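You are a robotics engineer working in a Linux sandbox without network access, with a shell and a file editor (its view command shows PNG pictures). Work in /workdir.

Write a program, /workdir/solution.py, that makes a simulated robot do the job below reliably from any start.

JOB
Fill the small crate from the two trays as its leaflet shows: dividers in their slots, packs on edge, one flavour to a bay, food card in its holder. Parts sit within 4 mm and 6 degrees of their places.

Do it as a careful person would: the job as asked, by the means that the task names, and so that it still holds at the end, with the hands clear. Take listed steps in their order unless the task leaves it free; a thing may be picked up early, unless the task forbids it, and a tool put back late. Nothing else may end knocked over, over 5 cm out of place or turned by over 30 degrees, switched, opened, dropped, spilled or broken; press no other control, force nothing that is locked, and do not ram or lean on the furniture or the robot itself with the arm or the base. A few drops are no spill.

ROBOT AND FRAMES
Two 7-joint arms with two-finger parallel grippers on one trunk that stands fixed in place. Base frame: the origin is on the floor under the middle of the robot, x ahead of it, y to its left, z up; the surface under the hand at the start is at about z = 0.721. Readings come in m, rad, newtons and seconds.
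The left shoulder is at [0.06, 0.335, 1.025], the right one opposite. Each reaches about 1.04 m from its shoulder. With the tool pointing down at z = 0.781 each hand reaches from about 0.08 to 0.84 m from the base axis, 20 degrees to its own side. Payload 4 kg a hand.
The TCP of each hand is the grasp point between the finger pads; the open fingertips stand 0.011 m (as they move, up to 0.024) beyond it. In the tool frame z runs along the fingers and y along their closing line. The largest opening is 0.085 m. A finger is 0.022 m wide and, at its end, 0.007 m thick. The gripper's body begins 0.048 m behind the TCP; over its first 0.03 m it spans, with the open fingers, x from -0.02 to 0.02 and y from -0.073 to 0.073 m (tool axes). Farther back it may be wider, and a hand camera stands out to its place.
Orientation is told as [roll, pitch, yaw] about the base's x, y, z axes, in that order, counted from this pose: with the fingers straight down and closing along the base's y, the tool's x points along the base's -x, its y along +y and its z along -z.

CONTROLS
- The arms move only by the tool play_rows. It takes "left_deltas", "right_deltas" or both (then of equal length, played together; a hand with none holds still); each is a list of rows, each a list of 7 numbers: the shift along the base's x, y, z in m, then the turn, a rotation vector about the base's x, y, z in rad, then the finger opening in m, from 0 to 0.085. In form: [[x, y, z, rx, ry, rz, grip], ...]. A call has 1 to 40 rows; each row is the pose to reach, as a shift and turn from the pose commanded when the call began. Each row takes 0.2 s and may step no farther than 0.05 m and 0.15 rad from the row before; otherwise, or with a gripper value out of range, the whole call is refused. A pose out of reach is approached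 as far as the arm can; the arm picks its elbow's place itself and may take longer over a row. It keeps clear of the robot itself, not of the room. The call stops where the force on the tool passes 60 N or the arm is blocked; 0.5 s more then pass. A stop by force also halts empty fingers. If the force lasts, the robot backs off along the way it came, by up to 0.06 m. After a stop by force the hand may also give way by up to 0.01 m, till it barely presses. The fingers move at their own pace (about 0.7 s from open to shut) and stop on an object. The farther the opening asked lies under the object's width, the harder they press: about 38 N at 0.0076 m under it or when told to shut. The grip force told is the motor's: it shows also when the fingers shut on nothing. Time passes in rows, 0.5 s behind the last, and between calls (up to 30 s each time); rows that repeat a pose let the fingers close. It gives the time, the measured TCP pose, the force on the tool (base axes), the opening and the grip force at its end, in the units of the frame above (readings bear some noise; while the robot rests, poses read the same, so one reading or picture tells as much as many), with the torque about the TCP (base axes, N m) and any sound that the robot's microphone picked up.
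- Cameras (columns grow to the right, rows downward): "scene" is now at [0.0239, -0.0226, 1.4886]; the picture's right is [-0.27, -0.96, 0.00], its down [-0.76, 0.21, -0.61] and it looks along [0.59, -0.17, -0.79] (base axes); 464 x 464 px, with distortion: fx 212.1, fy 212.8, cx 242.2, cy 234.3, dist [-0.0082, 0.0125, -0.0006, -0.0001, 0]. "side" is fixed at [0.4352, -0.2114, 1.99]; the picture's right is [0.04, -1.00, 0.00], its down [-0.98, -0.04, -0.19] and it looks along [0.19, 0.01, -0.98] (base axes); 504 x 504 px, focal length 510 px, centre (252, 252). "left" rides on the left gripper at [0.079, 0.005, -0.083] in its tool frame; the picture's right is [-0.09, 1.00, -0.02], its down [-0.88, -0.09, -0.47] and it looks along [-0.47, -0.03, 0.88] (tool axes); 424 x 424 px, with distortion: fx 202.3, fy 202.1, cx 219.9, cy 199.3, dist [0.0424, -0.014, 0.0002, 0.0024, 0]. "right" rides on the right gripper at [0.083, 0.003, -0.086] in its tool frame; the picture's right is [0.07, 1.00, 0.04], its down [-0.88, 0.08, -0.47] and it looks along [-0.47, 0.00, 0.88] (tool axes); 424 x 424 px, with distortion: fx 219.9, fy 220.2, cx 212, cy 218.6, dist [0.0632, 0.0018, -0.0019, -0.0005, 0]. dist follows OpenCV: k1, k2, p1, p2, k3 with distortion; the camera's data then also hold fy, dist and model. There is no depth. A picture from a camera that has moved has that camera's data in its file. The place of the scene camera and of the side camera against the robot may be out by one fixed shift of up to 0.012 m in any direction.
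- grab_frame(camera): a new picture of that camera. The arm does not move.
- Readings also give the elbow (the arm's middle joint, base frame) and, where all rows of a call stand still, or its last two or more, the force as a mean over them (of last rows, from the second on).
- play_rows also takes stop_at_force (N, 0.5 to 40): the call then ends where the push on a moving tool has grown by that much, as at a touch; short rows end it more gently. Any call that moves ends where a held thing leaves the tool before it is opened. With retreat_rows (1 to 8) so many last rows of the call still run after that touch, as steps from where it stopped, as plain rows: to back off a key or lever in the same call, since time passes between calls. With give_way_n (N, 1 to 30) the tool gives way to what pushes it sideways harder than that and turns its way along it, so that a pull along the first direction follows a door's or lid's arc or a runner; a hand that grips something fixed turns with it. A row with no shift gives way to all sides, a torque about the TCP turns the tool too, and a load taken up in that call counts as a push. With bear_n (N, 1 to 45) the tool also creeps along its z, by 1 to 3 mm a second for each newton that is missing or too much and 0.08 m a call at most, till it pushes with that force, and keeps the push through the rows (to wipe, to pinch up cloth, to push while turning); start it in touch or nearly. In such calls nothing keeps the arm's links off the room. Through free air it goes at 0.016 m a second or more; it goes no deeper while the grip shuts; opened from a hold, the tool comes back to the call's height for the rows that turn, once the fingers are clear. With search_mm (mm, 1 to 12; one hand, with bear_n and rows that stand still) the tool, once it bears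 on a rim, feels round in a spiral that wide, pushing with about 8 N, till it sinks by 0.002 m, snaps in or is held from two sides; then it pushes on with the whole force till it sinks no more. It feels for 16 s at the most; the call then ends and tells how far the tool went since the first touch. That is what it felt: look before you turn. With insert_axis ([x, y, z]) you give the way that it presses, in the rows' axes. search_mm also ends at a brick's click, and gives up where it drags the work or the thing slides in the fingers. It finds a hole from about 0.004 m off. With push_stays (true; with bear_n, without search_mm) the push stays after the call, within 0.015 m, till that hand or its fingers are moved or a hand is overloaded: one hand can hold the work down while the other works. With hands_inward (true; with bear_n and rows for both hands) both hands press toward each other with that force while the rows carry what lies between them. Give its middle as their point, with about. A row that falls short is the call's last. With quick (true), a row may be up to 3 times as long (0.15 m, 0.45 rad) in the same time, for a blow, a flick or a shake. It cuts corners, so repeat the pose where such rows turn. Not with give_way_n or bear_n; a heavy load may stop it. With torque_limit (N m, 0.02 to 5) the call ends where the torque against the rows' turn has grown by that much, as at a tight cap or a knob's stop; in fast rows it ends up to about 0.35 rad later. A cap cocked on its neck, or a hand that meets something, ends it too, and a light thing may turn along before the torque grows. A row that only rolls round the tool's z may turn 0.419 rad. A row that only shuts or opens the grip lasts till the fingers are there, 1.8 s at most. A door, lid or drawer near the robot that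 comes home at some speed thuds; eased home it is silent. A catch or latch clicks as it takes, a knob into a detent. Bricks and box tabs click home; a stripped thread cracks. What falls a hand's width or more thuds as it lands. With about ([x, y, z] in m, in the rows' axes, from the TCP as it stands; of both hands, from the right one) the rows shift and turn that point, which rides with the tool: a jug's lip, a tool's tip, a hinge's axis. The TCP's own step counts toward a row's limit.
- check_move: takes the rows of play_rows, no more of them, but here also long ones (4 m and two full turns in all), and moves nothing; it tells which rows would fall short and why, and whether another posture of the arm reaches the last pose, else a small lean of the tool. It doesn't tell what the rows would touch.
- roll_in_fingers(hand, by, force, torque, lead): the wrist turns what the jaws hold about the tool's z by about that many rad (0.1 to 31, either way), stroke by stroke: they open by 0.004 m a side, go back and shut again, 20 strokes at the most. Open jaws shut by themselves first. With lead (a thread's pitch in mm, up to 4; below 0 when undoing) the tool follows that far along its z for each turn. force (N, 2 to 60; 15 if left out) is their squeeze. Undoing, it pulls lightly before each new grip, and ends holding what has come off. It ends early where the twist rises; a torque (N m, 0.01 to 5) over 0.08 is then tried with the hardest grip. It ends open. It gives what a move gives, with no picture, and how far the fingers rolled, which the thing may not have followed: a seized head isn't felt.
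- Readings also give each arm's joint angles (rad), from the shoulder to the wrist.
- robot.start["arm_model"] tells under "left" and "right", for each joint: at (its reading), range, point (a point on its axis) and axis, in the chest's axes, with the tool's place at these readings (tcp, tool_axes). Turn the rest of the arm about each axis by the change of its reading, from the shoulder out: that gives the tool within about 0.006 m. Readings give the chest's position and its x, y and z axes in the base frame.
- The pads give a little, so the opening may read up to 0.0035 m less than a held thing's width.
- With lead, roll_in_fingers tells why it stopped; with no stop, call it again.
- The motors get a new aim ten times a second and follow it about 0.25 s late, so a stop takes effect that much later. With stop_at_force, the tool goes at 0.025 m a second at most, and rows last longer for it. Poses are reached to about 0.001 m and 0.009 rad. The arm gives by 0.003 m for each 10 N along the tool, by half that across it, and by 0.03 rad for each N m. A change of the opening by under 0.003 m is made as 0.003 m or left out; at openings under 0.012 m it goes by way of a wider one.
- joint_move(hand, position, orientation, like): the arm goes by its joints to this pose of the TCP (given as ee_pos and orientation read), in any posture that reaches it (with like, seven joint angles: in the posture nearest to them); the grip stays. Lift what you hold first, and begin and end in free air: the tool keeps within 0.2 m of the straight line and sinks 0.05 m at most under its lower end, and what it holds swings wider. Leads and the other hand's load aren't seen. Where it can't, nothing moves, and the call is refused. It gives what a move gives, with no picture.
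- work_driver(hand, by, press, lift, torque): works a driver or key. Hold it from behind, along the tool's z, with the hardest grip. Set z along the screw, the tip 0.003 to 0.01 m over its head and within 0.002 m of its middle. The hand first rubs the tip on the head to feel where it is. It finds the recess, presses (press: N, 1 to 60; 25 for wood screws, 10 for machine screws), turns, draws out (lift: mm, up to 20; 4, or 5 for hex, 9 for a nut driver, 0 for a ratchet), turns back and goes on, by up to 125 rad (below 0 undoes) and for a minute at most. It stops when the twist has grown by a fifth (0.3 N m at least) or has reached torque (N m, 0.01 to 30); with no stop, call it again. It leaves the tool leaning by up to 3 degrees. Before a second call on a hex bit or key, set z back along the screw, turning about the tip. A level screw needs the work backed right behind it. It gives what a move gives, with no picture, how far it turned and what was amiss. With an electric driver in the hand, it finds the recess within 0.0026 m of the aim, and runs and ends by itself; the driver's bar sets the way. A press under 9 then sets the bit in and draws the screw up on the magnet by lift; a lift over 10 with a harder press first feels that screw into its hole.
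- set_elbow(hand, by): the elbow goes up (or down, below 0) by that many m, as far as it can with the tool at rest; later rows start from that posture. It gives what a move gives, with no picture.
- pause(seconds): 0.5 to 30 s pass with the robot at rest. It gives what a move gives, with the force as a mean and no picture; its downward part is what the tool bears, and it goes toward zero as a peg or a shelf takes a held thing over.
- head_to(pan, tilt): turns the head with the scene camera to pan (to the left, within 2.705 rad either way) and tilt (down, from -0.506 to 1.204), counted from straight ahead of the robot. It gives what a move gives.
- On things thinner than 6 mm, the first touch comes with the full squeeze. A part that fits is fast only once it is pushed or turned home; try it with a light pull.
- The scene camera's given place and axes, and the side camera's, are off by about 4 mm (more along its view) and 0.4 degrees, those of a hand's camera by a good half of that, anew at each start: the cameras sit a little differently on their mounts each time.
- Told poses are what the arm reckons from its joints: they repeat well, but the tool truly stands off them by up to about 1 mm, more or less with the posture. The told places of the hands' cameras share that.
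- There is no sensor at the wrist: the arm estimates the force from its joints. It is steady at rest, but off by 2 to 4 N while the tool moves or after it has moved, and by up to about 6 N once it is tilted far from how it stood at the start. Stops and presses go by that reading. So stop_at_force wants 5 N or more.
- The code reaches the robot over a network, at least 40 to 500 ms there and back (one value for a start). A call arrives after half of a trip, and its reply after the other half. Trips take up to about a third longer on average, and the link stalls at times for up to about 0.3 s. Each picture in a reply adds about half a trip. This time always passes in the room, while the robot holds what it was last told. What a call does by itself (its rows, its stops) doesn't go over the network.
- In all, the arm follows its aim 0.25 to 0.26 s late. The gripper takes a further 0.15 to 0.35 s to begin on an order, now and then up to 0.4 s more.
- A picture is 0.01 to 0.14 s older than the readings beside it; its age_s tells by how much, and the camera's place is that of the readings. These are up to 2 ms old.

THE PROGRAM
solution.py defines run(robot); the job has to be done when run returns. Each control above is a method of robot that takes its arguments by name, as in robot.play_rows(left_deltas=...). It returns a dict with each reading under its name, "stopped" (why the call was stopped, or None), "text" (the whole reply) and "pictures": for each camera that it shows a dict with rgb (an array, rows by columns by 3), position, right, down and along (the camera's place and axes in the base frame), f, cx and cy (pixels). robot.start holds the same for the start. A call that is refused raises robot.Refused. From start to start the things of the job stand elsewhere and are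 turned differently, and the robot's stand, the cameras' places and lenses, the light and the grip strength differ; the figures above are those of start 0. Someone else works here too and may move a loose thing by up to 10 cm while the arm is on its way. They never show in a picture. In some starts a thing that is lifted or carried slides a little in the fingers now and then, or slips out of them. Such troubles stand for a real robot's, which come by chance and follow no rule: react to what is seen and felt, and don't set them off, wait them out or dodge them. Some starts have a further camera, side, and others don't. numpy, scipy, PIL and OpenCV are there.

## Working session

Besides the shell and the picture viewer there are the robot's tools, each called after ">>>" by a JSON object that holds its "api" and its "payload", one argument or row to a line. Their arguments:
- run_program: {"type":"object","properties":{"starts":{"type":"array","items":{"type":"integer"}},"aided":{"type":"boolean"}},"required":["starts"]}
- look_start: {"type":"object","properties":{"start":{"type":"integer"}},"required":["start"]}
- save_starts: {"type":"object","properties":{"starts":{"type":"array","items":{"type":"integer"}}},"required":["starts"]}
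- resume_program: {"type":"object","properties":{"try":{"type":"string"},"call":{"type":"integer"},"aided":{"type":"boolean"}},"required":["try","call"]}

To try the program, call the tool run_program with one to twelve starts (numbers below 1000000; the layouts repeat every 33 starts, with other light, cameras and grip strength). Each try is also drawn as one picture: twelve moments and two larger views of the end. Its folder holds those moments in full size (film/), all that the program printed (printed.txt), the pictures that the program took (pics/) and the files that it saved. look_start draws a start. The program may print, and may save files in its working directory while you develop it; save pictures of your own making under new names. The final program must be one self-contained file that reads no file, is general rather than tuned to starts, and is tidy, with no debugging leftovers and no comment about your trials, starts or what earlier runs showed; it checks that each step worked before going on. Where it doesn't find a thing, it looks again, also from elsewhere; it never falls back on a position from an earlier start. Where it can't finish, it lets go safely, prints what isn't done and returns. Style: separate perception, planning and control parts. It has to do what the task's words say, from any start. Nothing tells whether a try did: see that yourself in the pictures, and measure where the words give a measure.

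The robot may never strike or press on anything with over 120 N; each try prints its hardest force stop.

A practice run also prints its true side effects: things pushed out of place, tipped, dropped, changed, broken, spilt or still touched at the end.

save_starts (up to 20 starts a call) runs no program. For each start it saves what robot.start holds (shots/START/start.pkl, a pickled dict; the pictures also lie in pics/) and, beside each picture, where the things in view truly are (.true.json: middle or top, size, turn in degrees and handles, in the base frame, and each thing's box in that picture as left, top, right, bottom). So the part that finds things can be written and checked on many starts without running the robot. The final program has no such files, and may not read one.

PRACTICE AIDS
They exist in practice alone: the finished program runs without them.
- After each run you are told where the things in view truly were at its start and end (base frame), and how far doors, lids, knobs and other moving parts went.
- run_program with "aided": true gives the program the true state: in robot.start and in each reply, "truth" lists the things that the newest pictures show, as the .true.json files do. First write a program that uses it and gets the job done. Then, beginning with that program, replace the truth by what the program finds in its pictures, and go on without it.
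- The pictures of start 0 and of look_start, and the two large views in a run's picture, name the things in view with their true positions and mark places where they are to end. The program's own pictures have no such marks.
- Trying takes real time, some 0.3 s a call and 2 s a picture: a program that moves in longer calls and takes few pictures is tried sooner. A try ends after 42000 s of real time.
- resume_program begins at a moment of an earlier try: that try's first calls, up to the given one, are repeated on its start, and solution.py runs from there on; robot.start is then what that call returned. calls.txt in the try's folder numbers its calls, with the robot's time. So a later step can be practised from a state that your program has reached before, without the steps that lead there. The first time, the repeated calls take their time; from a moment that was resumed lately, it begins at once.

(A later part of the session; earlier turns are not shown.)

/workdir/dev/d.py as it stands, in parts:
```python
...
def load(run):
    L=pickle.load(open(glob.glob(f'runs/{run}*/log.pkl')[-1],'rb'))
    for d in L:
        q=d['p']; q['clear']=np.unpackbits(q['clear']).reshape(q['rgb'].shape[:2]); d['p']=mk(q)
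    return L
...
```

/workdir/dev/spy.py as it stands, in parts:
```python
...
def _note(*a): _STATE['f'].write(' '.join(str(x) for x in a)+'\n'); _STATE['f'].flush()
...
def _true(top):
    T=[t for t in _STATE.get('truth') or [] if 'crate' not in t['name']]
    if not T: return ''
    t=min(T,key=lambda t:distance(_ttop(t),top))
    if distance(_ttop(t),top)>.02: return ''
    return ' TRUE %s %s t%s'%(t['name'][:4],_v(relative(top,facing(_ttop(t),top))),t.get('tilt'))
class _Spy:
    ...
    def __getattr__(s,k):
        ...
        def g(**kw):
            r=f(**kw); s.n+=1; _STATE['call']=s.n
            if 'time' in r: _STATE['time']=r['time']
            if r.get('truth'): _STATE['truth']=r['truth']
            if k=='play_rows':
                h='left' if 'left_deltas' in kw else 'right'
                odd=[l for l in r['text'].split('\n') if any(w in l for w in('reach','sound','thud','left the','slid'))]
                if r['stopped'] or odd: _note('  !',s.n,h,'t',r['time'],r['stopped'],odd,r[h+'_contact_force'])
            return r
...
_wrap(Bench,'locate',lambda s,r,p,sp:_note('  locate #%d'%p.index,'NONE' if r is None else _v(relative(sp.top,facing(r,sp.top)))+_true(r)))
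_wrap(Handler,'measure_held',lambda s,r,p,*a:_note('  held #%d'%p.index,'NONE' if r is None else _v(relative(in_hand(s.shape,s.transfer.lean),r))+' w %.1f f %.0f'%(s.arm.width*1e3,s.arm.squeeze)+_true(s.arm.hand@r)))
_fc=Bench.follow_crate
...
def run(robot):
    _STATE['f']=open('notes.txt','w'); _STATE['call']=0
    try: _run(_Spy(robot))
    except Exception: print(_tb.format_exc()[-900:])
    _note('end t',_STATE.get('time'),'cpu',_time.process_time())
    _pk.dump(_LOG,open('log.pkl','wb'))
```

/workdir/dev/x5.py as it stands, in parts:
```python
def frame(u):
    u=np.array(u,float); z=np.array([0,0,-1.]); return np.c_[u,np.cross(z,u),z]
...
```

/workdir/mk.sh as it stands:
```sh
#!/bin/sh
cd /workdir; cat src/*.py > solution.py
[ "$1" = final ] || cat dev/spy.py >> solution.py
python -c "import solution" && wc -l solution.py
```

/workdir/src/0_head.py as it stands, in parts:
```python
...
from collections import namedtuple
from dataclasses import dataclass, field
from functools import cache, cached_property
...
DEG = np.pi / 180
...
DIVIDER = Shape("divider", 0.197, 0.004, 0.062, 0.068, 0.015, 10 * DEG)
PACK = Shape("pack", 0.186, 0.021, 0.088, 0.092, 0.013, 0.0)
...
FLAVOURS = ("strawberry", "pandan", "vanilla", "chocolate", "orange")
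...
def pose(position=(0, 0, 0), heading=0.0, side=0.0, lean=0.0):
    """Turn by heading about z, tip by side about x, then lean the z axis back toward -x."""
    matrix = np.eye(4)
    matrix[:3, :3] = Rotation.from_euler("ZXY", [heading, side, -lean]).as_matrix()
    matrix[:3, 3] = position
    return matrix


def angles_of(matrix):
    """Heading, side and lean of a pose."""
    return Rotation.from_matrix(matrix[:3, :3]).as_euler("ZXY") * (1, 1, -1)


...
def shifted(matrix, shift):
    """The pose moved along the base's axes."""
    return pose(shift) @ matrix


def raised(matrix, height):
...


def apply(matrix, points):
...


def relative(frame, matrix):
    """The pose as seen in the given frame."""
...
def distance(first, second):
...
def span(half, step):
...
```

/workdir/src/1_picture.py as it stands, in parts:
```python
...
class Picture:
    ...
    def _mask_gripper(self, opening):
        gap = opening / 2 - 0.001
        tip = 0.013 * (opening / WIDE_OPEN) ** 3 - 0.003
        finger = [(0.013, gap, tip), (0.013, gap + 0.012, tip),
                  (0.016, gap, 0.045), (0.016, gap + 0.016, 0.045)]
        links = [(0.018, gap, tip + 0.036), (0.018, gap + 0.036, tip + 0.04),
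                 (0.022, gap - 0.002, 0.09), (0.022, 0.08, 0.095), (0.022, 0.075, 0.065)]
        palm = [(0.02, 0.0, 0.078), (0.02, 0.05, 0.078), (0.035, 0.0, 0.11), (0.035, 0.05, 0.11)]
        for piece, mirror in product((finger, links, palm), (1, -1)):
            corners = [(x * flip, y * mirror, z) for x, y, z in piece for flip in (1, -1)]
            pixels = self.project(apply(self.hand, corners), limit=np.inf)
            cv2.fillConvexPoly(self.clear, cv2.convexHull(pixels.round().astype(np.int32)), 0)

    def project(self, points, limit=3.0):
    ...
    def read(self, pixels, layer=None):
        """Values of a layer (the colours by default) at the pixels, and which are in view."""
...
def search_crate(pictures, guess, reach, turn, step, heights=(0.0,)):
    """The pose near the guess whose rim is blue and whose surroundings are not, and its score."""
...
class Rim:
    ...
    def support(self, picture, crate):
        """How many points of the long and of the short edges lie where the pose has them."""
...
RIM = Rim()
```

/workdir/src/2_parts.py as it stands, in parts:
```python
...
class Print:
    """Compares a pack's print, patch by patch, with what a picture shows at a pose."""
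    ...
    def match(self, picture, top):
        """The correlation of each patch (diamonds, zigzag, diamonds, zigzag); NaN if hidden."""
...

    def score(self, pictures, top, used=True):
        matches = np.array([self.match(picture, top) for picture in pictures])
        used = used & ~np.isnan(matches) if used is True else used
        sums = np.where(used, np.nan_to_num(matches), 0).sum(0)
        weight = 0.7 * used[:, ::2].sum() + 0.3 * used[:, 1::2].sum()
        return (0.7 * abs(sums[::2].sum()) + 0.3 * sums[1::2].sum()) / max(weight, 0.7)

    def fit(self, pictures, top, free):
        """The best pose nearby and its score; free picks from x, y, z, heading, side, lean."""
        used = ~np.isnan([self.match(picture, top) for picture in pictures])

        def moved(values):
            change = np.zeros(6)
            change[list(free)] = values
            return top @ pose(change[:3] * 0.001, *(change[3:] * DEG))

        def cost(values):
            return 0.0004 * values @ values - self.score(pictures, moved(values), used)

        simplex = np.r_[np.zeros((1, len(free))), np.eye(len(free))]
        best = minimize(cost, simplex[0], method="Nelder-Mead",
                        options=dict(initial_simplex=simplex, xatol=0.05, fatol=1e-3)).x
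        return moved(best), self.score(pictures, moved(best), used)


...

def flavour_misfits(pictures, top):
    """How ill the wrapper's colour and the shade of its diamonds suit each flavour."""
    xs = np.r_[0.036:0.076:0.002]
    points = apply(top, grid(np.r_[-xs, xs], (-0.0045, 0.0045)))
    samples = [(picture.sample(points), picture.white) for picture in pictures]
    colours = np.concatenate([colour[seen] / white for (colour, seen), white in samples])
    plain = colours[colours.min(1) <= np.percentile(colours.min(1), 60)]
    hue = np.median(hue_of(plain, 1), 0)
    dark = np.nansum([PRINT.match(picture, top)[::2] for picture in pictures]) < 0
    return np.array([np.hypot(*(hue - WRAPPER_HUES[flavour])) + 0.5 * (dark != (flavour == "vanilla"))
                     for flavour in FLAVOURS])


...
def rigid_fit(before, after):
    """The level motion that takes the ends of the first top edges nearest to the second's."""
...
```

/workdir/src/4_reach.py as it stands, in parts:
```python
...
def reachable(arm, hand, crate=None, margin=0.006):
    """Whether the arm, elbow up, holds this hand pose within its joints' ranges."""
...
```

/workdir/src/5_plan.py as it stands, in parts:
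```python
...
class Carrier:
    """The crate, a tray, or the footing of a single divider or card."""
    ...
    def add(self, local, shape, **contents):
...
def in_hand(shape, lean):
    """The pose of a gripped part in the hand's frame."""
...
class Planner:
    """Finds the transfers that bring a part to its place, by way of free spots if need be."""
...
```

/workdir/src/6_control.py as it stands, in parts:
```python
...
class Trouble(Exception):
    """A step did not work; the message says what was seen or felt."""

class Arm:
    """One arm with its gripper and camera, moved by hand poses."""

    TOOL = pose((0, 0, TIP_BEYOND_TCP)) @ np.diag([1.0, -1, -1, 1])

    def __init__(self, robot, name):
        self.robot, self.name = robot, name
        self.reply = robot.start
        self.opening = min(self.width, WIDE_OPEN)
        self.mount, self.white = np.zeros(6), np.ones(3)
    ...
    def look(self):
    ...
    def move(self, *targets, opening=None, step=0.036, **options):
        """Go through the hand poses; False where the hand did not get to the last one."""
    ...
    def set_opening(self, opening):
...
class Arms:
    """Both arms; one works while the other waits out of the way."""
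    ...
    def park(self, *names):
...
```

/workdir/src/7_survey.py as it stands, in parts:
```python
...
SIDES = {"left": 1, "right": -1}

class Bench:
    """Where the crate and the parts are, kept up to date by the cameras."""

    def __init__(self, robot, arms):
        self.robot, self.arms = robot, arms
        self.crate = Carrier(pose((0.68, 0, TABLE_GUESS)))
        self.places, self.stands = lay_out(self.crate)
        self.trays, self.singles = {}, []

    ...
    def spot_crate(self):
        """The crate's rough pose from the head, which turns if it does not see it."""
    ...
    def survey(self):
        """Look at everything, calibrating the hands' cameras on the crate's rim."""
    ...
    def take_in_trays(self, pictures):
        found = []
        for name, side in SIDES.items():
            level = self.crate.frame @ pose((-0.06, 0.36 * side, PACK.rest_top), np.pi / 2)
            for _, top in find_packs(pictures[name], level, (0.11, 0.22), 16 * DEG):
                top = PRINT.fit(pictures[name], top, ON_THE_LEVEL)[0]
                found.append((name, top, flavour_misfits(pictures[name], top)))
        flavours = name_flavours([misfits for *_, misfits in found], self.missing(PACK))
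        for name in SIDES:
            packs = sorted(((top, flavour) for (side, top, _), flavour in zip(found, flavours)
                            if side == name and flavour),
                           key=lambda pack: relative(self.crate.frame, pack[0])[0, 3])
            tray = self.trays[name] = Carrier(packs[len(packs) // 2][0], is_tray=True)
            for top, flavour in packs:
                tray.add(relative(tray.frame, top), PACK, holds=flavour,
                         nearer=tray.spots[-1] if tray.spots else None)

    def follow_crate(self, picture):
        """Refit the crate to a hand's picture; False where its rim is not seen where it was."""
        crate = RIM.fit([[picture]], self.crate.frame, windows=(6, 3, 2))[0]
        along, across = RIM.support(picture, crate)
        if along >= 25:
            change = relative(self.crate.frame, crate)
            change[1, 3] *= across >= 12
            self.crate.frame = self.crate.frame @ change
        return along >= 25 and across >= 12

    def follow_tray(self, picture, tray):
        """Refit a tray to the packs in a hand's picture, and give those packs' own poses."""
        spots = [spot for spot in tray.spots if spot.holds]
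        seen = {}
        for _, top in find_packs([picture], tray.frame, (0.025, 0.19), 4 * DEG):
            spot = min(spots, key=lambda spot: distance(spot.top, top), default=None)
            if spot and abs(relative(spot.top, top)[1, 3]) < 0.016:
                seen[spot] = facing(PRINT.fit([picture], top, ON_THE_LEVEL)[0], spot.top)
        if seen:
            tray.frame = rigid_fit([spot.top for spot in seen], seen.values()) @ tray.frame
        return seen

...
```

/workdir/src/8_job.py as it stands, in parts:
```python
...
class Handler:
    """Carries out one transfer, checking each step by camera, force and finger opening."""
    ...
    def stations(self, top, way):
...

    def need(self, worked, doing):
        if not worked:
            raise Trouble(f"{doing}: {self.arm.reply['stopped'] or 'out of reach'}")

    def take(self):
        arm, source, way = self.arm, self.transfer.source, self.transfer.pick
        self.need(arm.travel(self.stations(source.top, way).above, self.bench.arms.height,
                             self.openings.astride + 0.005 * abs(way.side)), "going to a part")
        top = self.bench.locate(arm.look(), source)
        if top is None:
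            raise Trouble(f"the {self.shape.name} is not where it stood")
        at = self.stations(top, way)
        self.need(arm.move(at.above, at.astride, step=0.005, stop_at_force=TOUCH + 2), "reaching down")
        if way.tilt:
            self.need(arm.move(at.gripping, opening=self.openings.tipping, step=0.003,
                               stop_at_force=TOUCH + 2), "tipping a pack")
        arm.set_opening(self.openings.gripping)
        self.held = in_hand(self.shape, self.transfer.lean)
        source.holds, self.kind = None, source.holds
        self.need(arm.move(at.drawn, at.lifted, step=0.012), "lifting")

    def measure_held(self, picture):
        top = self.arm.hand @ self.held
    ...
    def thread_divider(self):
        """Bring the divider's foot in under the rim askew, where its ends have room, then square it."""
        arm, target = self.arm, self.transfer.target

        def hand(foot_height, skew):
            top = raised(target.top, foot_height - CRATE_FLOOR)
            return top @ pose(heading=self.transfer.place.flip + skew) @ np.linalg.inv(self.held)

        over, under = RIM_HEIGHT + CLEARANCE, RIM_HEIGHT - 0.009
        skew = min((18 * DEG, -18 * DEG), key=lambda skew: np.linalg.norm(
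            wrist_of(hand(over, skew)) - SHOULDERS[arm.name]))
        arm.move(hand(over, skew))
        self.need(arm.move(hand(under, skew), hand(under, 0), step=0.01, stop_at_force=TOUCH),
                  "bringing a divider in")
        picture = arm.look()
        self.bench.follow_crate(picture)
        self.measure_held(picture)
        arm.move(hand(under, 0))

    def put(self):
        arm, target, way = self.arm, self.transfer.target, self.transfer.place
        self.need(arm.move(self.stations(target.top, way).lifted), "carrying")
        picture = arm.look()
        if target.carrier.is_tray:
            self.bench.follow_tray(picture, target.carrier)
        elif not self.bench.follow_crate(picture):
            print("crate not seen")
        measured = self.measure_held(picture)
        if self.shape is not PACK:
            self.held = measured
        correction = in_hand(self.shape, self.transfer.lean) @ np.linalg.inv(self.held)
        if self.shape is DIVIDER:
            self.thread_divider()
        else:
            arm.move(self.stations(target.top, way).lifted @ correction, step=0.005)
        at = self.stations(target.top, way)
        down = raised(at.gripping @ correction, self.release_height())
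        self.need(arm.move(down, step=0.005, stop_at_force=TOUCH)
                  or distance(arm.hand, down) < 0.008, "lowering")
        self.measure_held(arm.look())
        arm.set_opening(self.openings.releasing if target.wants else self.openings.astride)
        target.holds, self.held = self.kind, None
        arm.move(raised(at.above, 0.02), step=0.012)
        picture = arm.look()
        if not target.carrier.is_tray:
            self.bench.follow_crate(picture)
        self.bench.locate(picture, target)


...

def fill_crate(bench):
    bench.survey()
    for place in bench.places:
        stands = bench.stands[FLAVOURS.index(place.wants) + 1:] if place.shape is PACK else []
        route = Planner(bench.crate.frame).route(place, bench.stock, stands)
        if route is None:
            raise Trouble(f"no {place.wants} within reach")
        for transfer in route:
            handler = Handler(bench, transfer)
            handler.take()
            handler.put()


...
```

View /workdir/v/a.png

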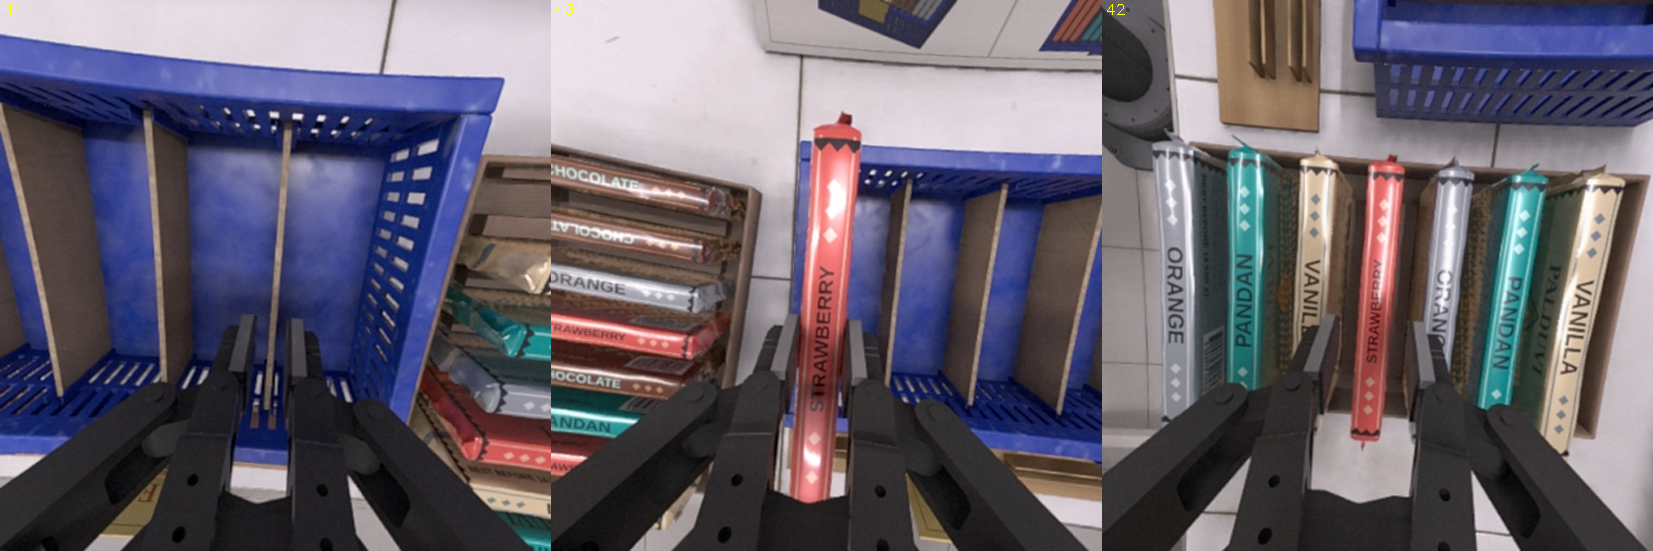

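```bash
cd /workdir && python - <<'E'
s=open('src/0_head.py').read()
s=s.replace("from dataclasses","from copy import copy\nfrom dataclasses")
open('src/0_head.py','w').write(s)
s=open('src/1_picture.py').read()
s=s.replace('''            pixels = self.project(apply(self.hand, corners), limit=np.inf)
            cv2.fillConvexPoly(self.clear, cv2.convexHull(pixels.round().astype(np.int32)), 0)
''','''            self._mask(apply(self.hand, corners))

    def _mask(self, corners):
        pixels = self.project(corners, limit=np.inf).clip(-5000, 5000)
        cv2.fillConvexPoly(self.clear, cv2.convexHull(pixels.round().astype(np.int32)), 0)

    def past(self, top, shape):
        """The same picture without what the part at this pose hides."""
        picture = copy(self)
        picture.clear = self.clear.copy()
        half = np.array([shape.length / 2 + 0.008, shape.thickness / 2 + 0.002])
        picture._mask(apply(top, [(*half * (x, y), z) for x, y, z in
                                  product((1, -1), (1, -1), (0.002, -shape.height - 0.01))]))
        return picture
''')
open('src/1_picture.py','w').write(s)

s=open('src/2_parts.py').read()
a=s.index('    def fit(self, pictures, top, free)'); b=s.index('def flavour_misfits')
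s=s[:a]+'''    def fit(self, pictures, top, spreads):
        """The best pose nearby and its score, given how far x, y, z, heading and lean may be off."""
        used = ~np.isnan([self.match(picture, top) for picture in pictures])
        spreads = np.array(spreads) * (0.001, 0.001, 0.001, DEG, DEG)
        free = np.flatnonzero(spreads)

        def moved(values):
            change = spreads.copy()
            change[free] *= values
            return top @ pose(change[:3], change[3], 0, change[4])

        def cost(values):
            return 0.01 * values @ values - self.score(pictures, moved(values), used)

        axes = np.eye(len(free))
        first = min([axis * share for axis in axes for share in span(1.5, 0.5)], key=cost)
        best = minimize(cost, first, method="Nelder-Mead", options=dict(
            initial_simplex=np.r_[[first], first + 0.3 * axes], xatol=0.02, fatol=1e-3)).x
        return moved(best), self.score(pictures, moved(best), used)


PRINT = Print()
ON_THE_LEVEL, IN_THE_FINGERS = (2, 2, 0, 2, 0), (1.5, 1, 6, 1, 1)


'''+s[b:]
s=s.replace('''    def score(self, pictures, top, used=True):
        matches = np.array([self.match(picture, top) for picture in pictures])
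        used = used & ~np.isnan(matches) if used is True else used
''','''    def score(self, pictures, top, used):
        matches = np.array([self.match(picture, top) for picture in pictures])
''')
open('src/2_parts.py','w').write(s)

s=open('src/6_control.py').read()
s=s.replace('''class Arm:
''','''class Slip(Trouble):
    """The held part has left the fingers."""


class Arm:
''')
open('src/6_control.py','w').write(s)

s=open('src/7_survey.py').read()
a=s.index('    def follow_crate'); b=s.index('    def follow_tray')
s=s[:a]+'''    def follow_crate(self, picture):
        """Refit the crate to a hand's picture; False unless it shows a long and a short side."""
        for windows in ((2, 2), (6, 3, 2)):
            crate = RIM.fit([[picture]], self.crate.frame, windows=windows)[0]
            along, across = RIM.support(picture, crate)
            if along >= 30 and across >= 22:
                self.crate.frame = crate
                return True
        return False

    def regain_crate(self, picture):
        """Find the crate in a hand's picture after it has been moved."""
        crate, _ = search_crate([picture], self.crate.frame, (0.12, 0.12), 24 * DEG, 0.008)
        crate, score = search_crate([picture], crate, (0.012, 0.012), 3 * DEG, 0.003)
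        self.crate.frame = crate if score > 0.15 else self.spot_crate()

'''+s[b:]
a=s.index('        for name in SIDES:\n            packs = sorted'); b=s.index('    def follow_crate')
s=s[:a]+'''        for name in SIDES:
            packs = sorted(((top, flavour) for (side, top, _), flavour in zip(found, flavours)
                            if side == name and flavour),
                           key=lambda pack: relative(self.crate.frame, pack[0])[0, 3])
            if packs or name in self.trays:
                self.trays[name] = restock(self.trays.get(name), packs)

'''+s[b:]
s=s.replace('''class Bench:''','''def restock(known, packs):
    """A tray with these (pose, flavour) packs, which keeps the free slots of the known one."""
    slots = [top for top, _ in packs]
    if known and packs:
        def misfit(motion):
            agreed = sum(spot.holds == flavour and distance(motion @ spot.top, top) < 0.012
                         for spot in known.spots for top, flavour in packs)
            return distance(motion @ known.frame, known.frame) - agreed

        motion = min((rigid_fit([spot.top], slots[:1]) for spot in known.spots), key=misfit)
        slots += [motion @ spot.top for spot in known.spots
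                  if all(distance(motion @ spot.top, top) > 0.025 for top, _ in packs)]
    elif known:
        slots = [spot.top for spot in known.spots]
    order = sorted(range(len(slots)), key=lambda index: slots[index][0, 3])
    tray = Carrier(slots[order[len(order) // 2]], is_tray=True)
    for index in order:
        tray.add(relative(tray.frame, slots[index]), PACK,
                 holds=packs[index][1] if index < len(packs) else None,
                 nearer=tray.spots[-1] if tray.spots else None)
    return tray


class Bench:''')
open('src/7_survey.py','w').write(s)

s=open('src/8_job.py').read()
a=s.index('    def need(self'); b=s.index('    def take(self')
s=s[:a]+'''    def need(self, worked, doing):
        stopped = self.arm.reply["stopped"] or ""
        if self.held is not None and (
                "left the tool" in stopped or self.arm.width < self.shape.thickness * 0.88 - 0.0008):
            self.held = None
            raise Slip(f"the {self.shape.name} slipped out while {doing}")
        if not worked:
            raise Trouble(f"{doing}: {stopped or 'out of reach'}")

'''+s[b:]
s=s.replace('''        source.holds, self.kind = None, source.holds
        self.need(arm.move(at.drawn, at.lifted, step=0.012), "lifting")
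''','''        self.need(arm.move(at.drawn, at.lifted, step=0.012), "lifting")
        source.holds, self.kind = None, source.holds
''')
s=s.replace('''        self.need(arm.move(self.stations(target.top, way).lifted), "carrying")
        picture = arm.look()
        if target.carrier.is_tray:
            self.bench.follow_tray(picture, target.carrier)
        elif not self.bench.follow_crate(picture):
            print("crate not seen")
        measured = self.measure_held(picture)
''','''        measured = self.measure_held(self.sight_target())
''')
s=s.replace('''    def put(self):''','''    def sight_target(self):
        """Carry the part near its target and refit the target's carrier; gives the picture."""
        arm, bench, target = self.arm, self.bench, self.transfer.target
        for _ in range(3):
            hands = [self.stations(target.top, self.transfer.place).lifted]
            if not target.carrier.is_tray:
                y = target.local[1, 3]
                shifts = sorted((side * np.clip(side * y, 0.09, 0.12) - y for side in (1, -1)), key=abs)
                hands[:0] = [shifted(hands[0], bench.crate.frame[:3, 1] * shift) for shift in shifts]
            hand = next((hand for hand in hands if reachable(arm.name, hand, margin=0.002)), None)
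            if hand is None:
                raise Trouble("the place has moved out of reach")
            self.need(arm.move(hand), "carrying")
            picture = arm.look()
            beyond = picture.past(arm.hand @ self.held, self.shape)
            if target.carrier.is_tray:
                bench.follow_tray(beyond, target.carrier)
                return picture
            if bench.follow_crate(beyond):
                return picture
            bench.regain_crate(beyond)
        raise Trouble("the crate's rim is not to be seen")

    def put(self):''')
s=s.replace("            arm.move(self.stations(target.top, way).lifted @ correction, step=0.005)","            self.need(arm.move(self.stations(target.top, way).lifted @ correction), \"carrying\")")
s=s.replace("        arm.move(hand(over, skew))\n","        self.need(arm.move(hand(over, skew)), \"carrying\")\n")
s=s.replace("        self.bench.follow_crate(picture)\n        self.measure_held(picture)","        self.bench.follow_crate(picture.past(arm.hand @ self.held, DIVIDER))\n        self.measure_held(picture)")
a=s.index('def fill_crate')
s=s[:a]+'''def fill(bench, place):
    stands = bench.stands[FLAVOURS.index(place.wants) + 1:] if place.shape is PACK else []
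    route = Planner(bench.crate.frame).route(place, bench.stock, stands)
    if route is None:
        raise Trouble(f"no {place.wants} within reach")
    for transfer in route:
        handler = Handler(bench, transfer)
        try:
            handler.take()
            handler.put()
        except Trouble:
            if handler.held is not None:
                raise RuntimeError("stuck")
            handler.arm.set_opening(handler.openings.astride)
            handler.arm.move(raised(handler.arm.aim, max(0, bench.arms.height - handler.arm.aim[2, 3])))
            raise


def fill_crate(bench):
    bench.survey()
    for place in bench.places:
        for attempt in range(3):
            try:
                fill(bench, place)
                break
            except Trouble as trouble:
                print(trouble)
                if attempt == 2:
                    raise
                if not isinstance(trouble, Slip):
                    bench.survey()


def run(robot):
    arms = Arms(robot)
    bench = Bench(robot, arms)
    try:
        fill_crate(bench)
    except Trouble as trouble:
        print(f"Not done: {trouble}")
    arms.park()
'''
open('src/8_job.py','w').write(s)
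s=open('dev/spy.py').read()
s=s.replace("_true(s.arm.hand@r)","_true(s.arm.hand@in_hand(s.shape,s.transfer.lean))")
s=s.replace("if r['stopped'] or odd: _note('  !',s.n,h,'t',r['time'],r['stopped'],odd,r[h+'_contact_force'])","if r['stopped'] or odd: _note('  !',s.n,h,'t',r['time'],(r['stopped'] or '')[:75],[o[:90] for o in odd if o!=r['stopped']],r[h+'_contact_force'],'tip',(apply(np.linalg.inv(_STATE['bench'].crate.frame),r[h+'_ee_pos'])*1e3).round())")
s=s.replace("except Exception: print(_tb.format_exc()[-900:])","except Exception: _note(_tb.format_exc()); print(_tb.format_exc()[-200:])")
open('dev/spy.py','w').write(s)
E
./mk.sh; cat > dev/t11.py <<'E'
exec(open('dev/d.py').read())
for run in('011_start4','011_start0'):
  L=load(run)
  for i in ([43,47,59,60,75,76,87,88] if '4' in run else [43]):
    d=L[i]; p=d['p']; lean=d['tag'][1]; t=p.hand@in_hand(PACK,lean)
    r,sc=PRINT.fit([p],t,IN_THE_FINGERS); r=relative(t,r)
    q=p.past(t,PACK); c=RIM.fit([[q]],d['crate'],windows=(2,2))[0]
    print(i,r[:3,3]*1e3,angles_of(r)/DEG,round(sc,2),RIM.support(q,c),relative(d['crate'],c)[:2,3]*1e3)
E
python dev/t11.py
```

```text
1319 solution.py
43 [ 0.39  0.5  -0.2 ] [-0.06  0.    0.64] 0.84 (np.int64(50), np.int64(0)) [ 0.17 -0.54]
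47 [-0.46  0.27  0.04] [-0.01  0.    0.56] 0.84 (np.int64(50), np.int64(25)) [ 0.2  -0.16]
59 [-0.94 -0.54 -6.02] [-0.    0.    0.32] 0.86 (np.int64(94), np.int64(64)) [-0.01 -0.68]
60 [-0.9  -0.36 -6.44] [0.06 0.   0.11] 0.88 (np.int64(47), np.int64(18)) [-0.12  0.05]
75 [-0.74 -0.77 -3.59] [-0.1  -0.    0.27] 0.89 (np.int64(113), np.int64(84)) [-0.29  0.07]
76 [-0.83 -0.78 -3.14] [-0.1   0.    0.46] 0.89 (np.int64(19), np.int64(0)) [0.02 0.03]
87 [-0.59 -0.39 -3.61] [-0.05  0.    0.14] 0.81 (np.int64(103), np.int64(67)) [-0.19 -0.18]
88 [-0.43 -0.53 -3.06] [-0.05  0.    0.62] 0.81 (np.int64(19), np.int64(28)) [0.37 0.02]
43 [ 0.41 -0.41 -0.71] [-0.04  0.   -0.04] 0.78 (np.int64(64), np.int64(0)) [-0.28 -0.39]
```

```bash
cd /workdir && ./mk.sh && ls runs | tail -4
```

```text
1319 solution.py
010_start7
011_start0
011_start4
011_start7
```

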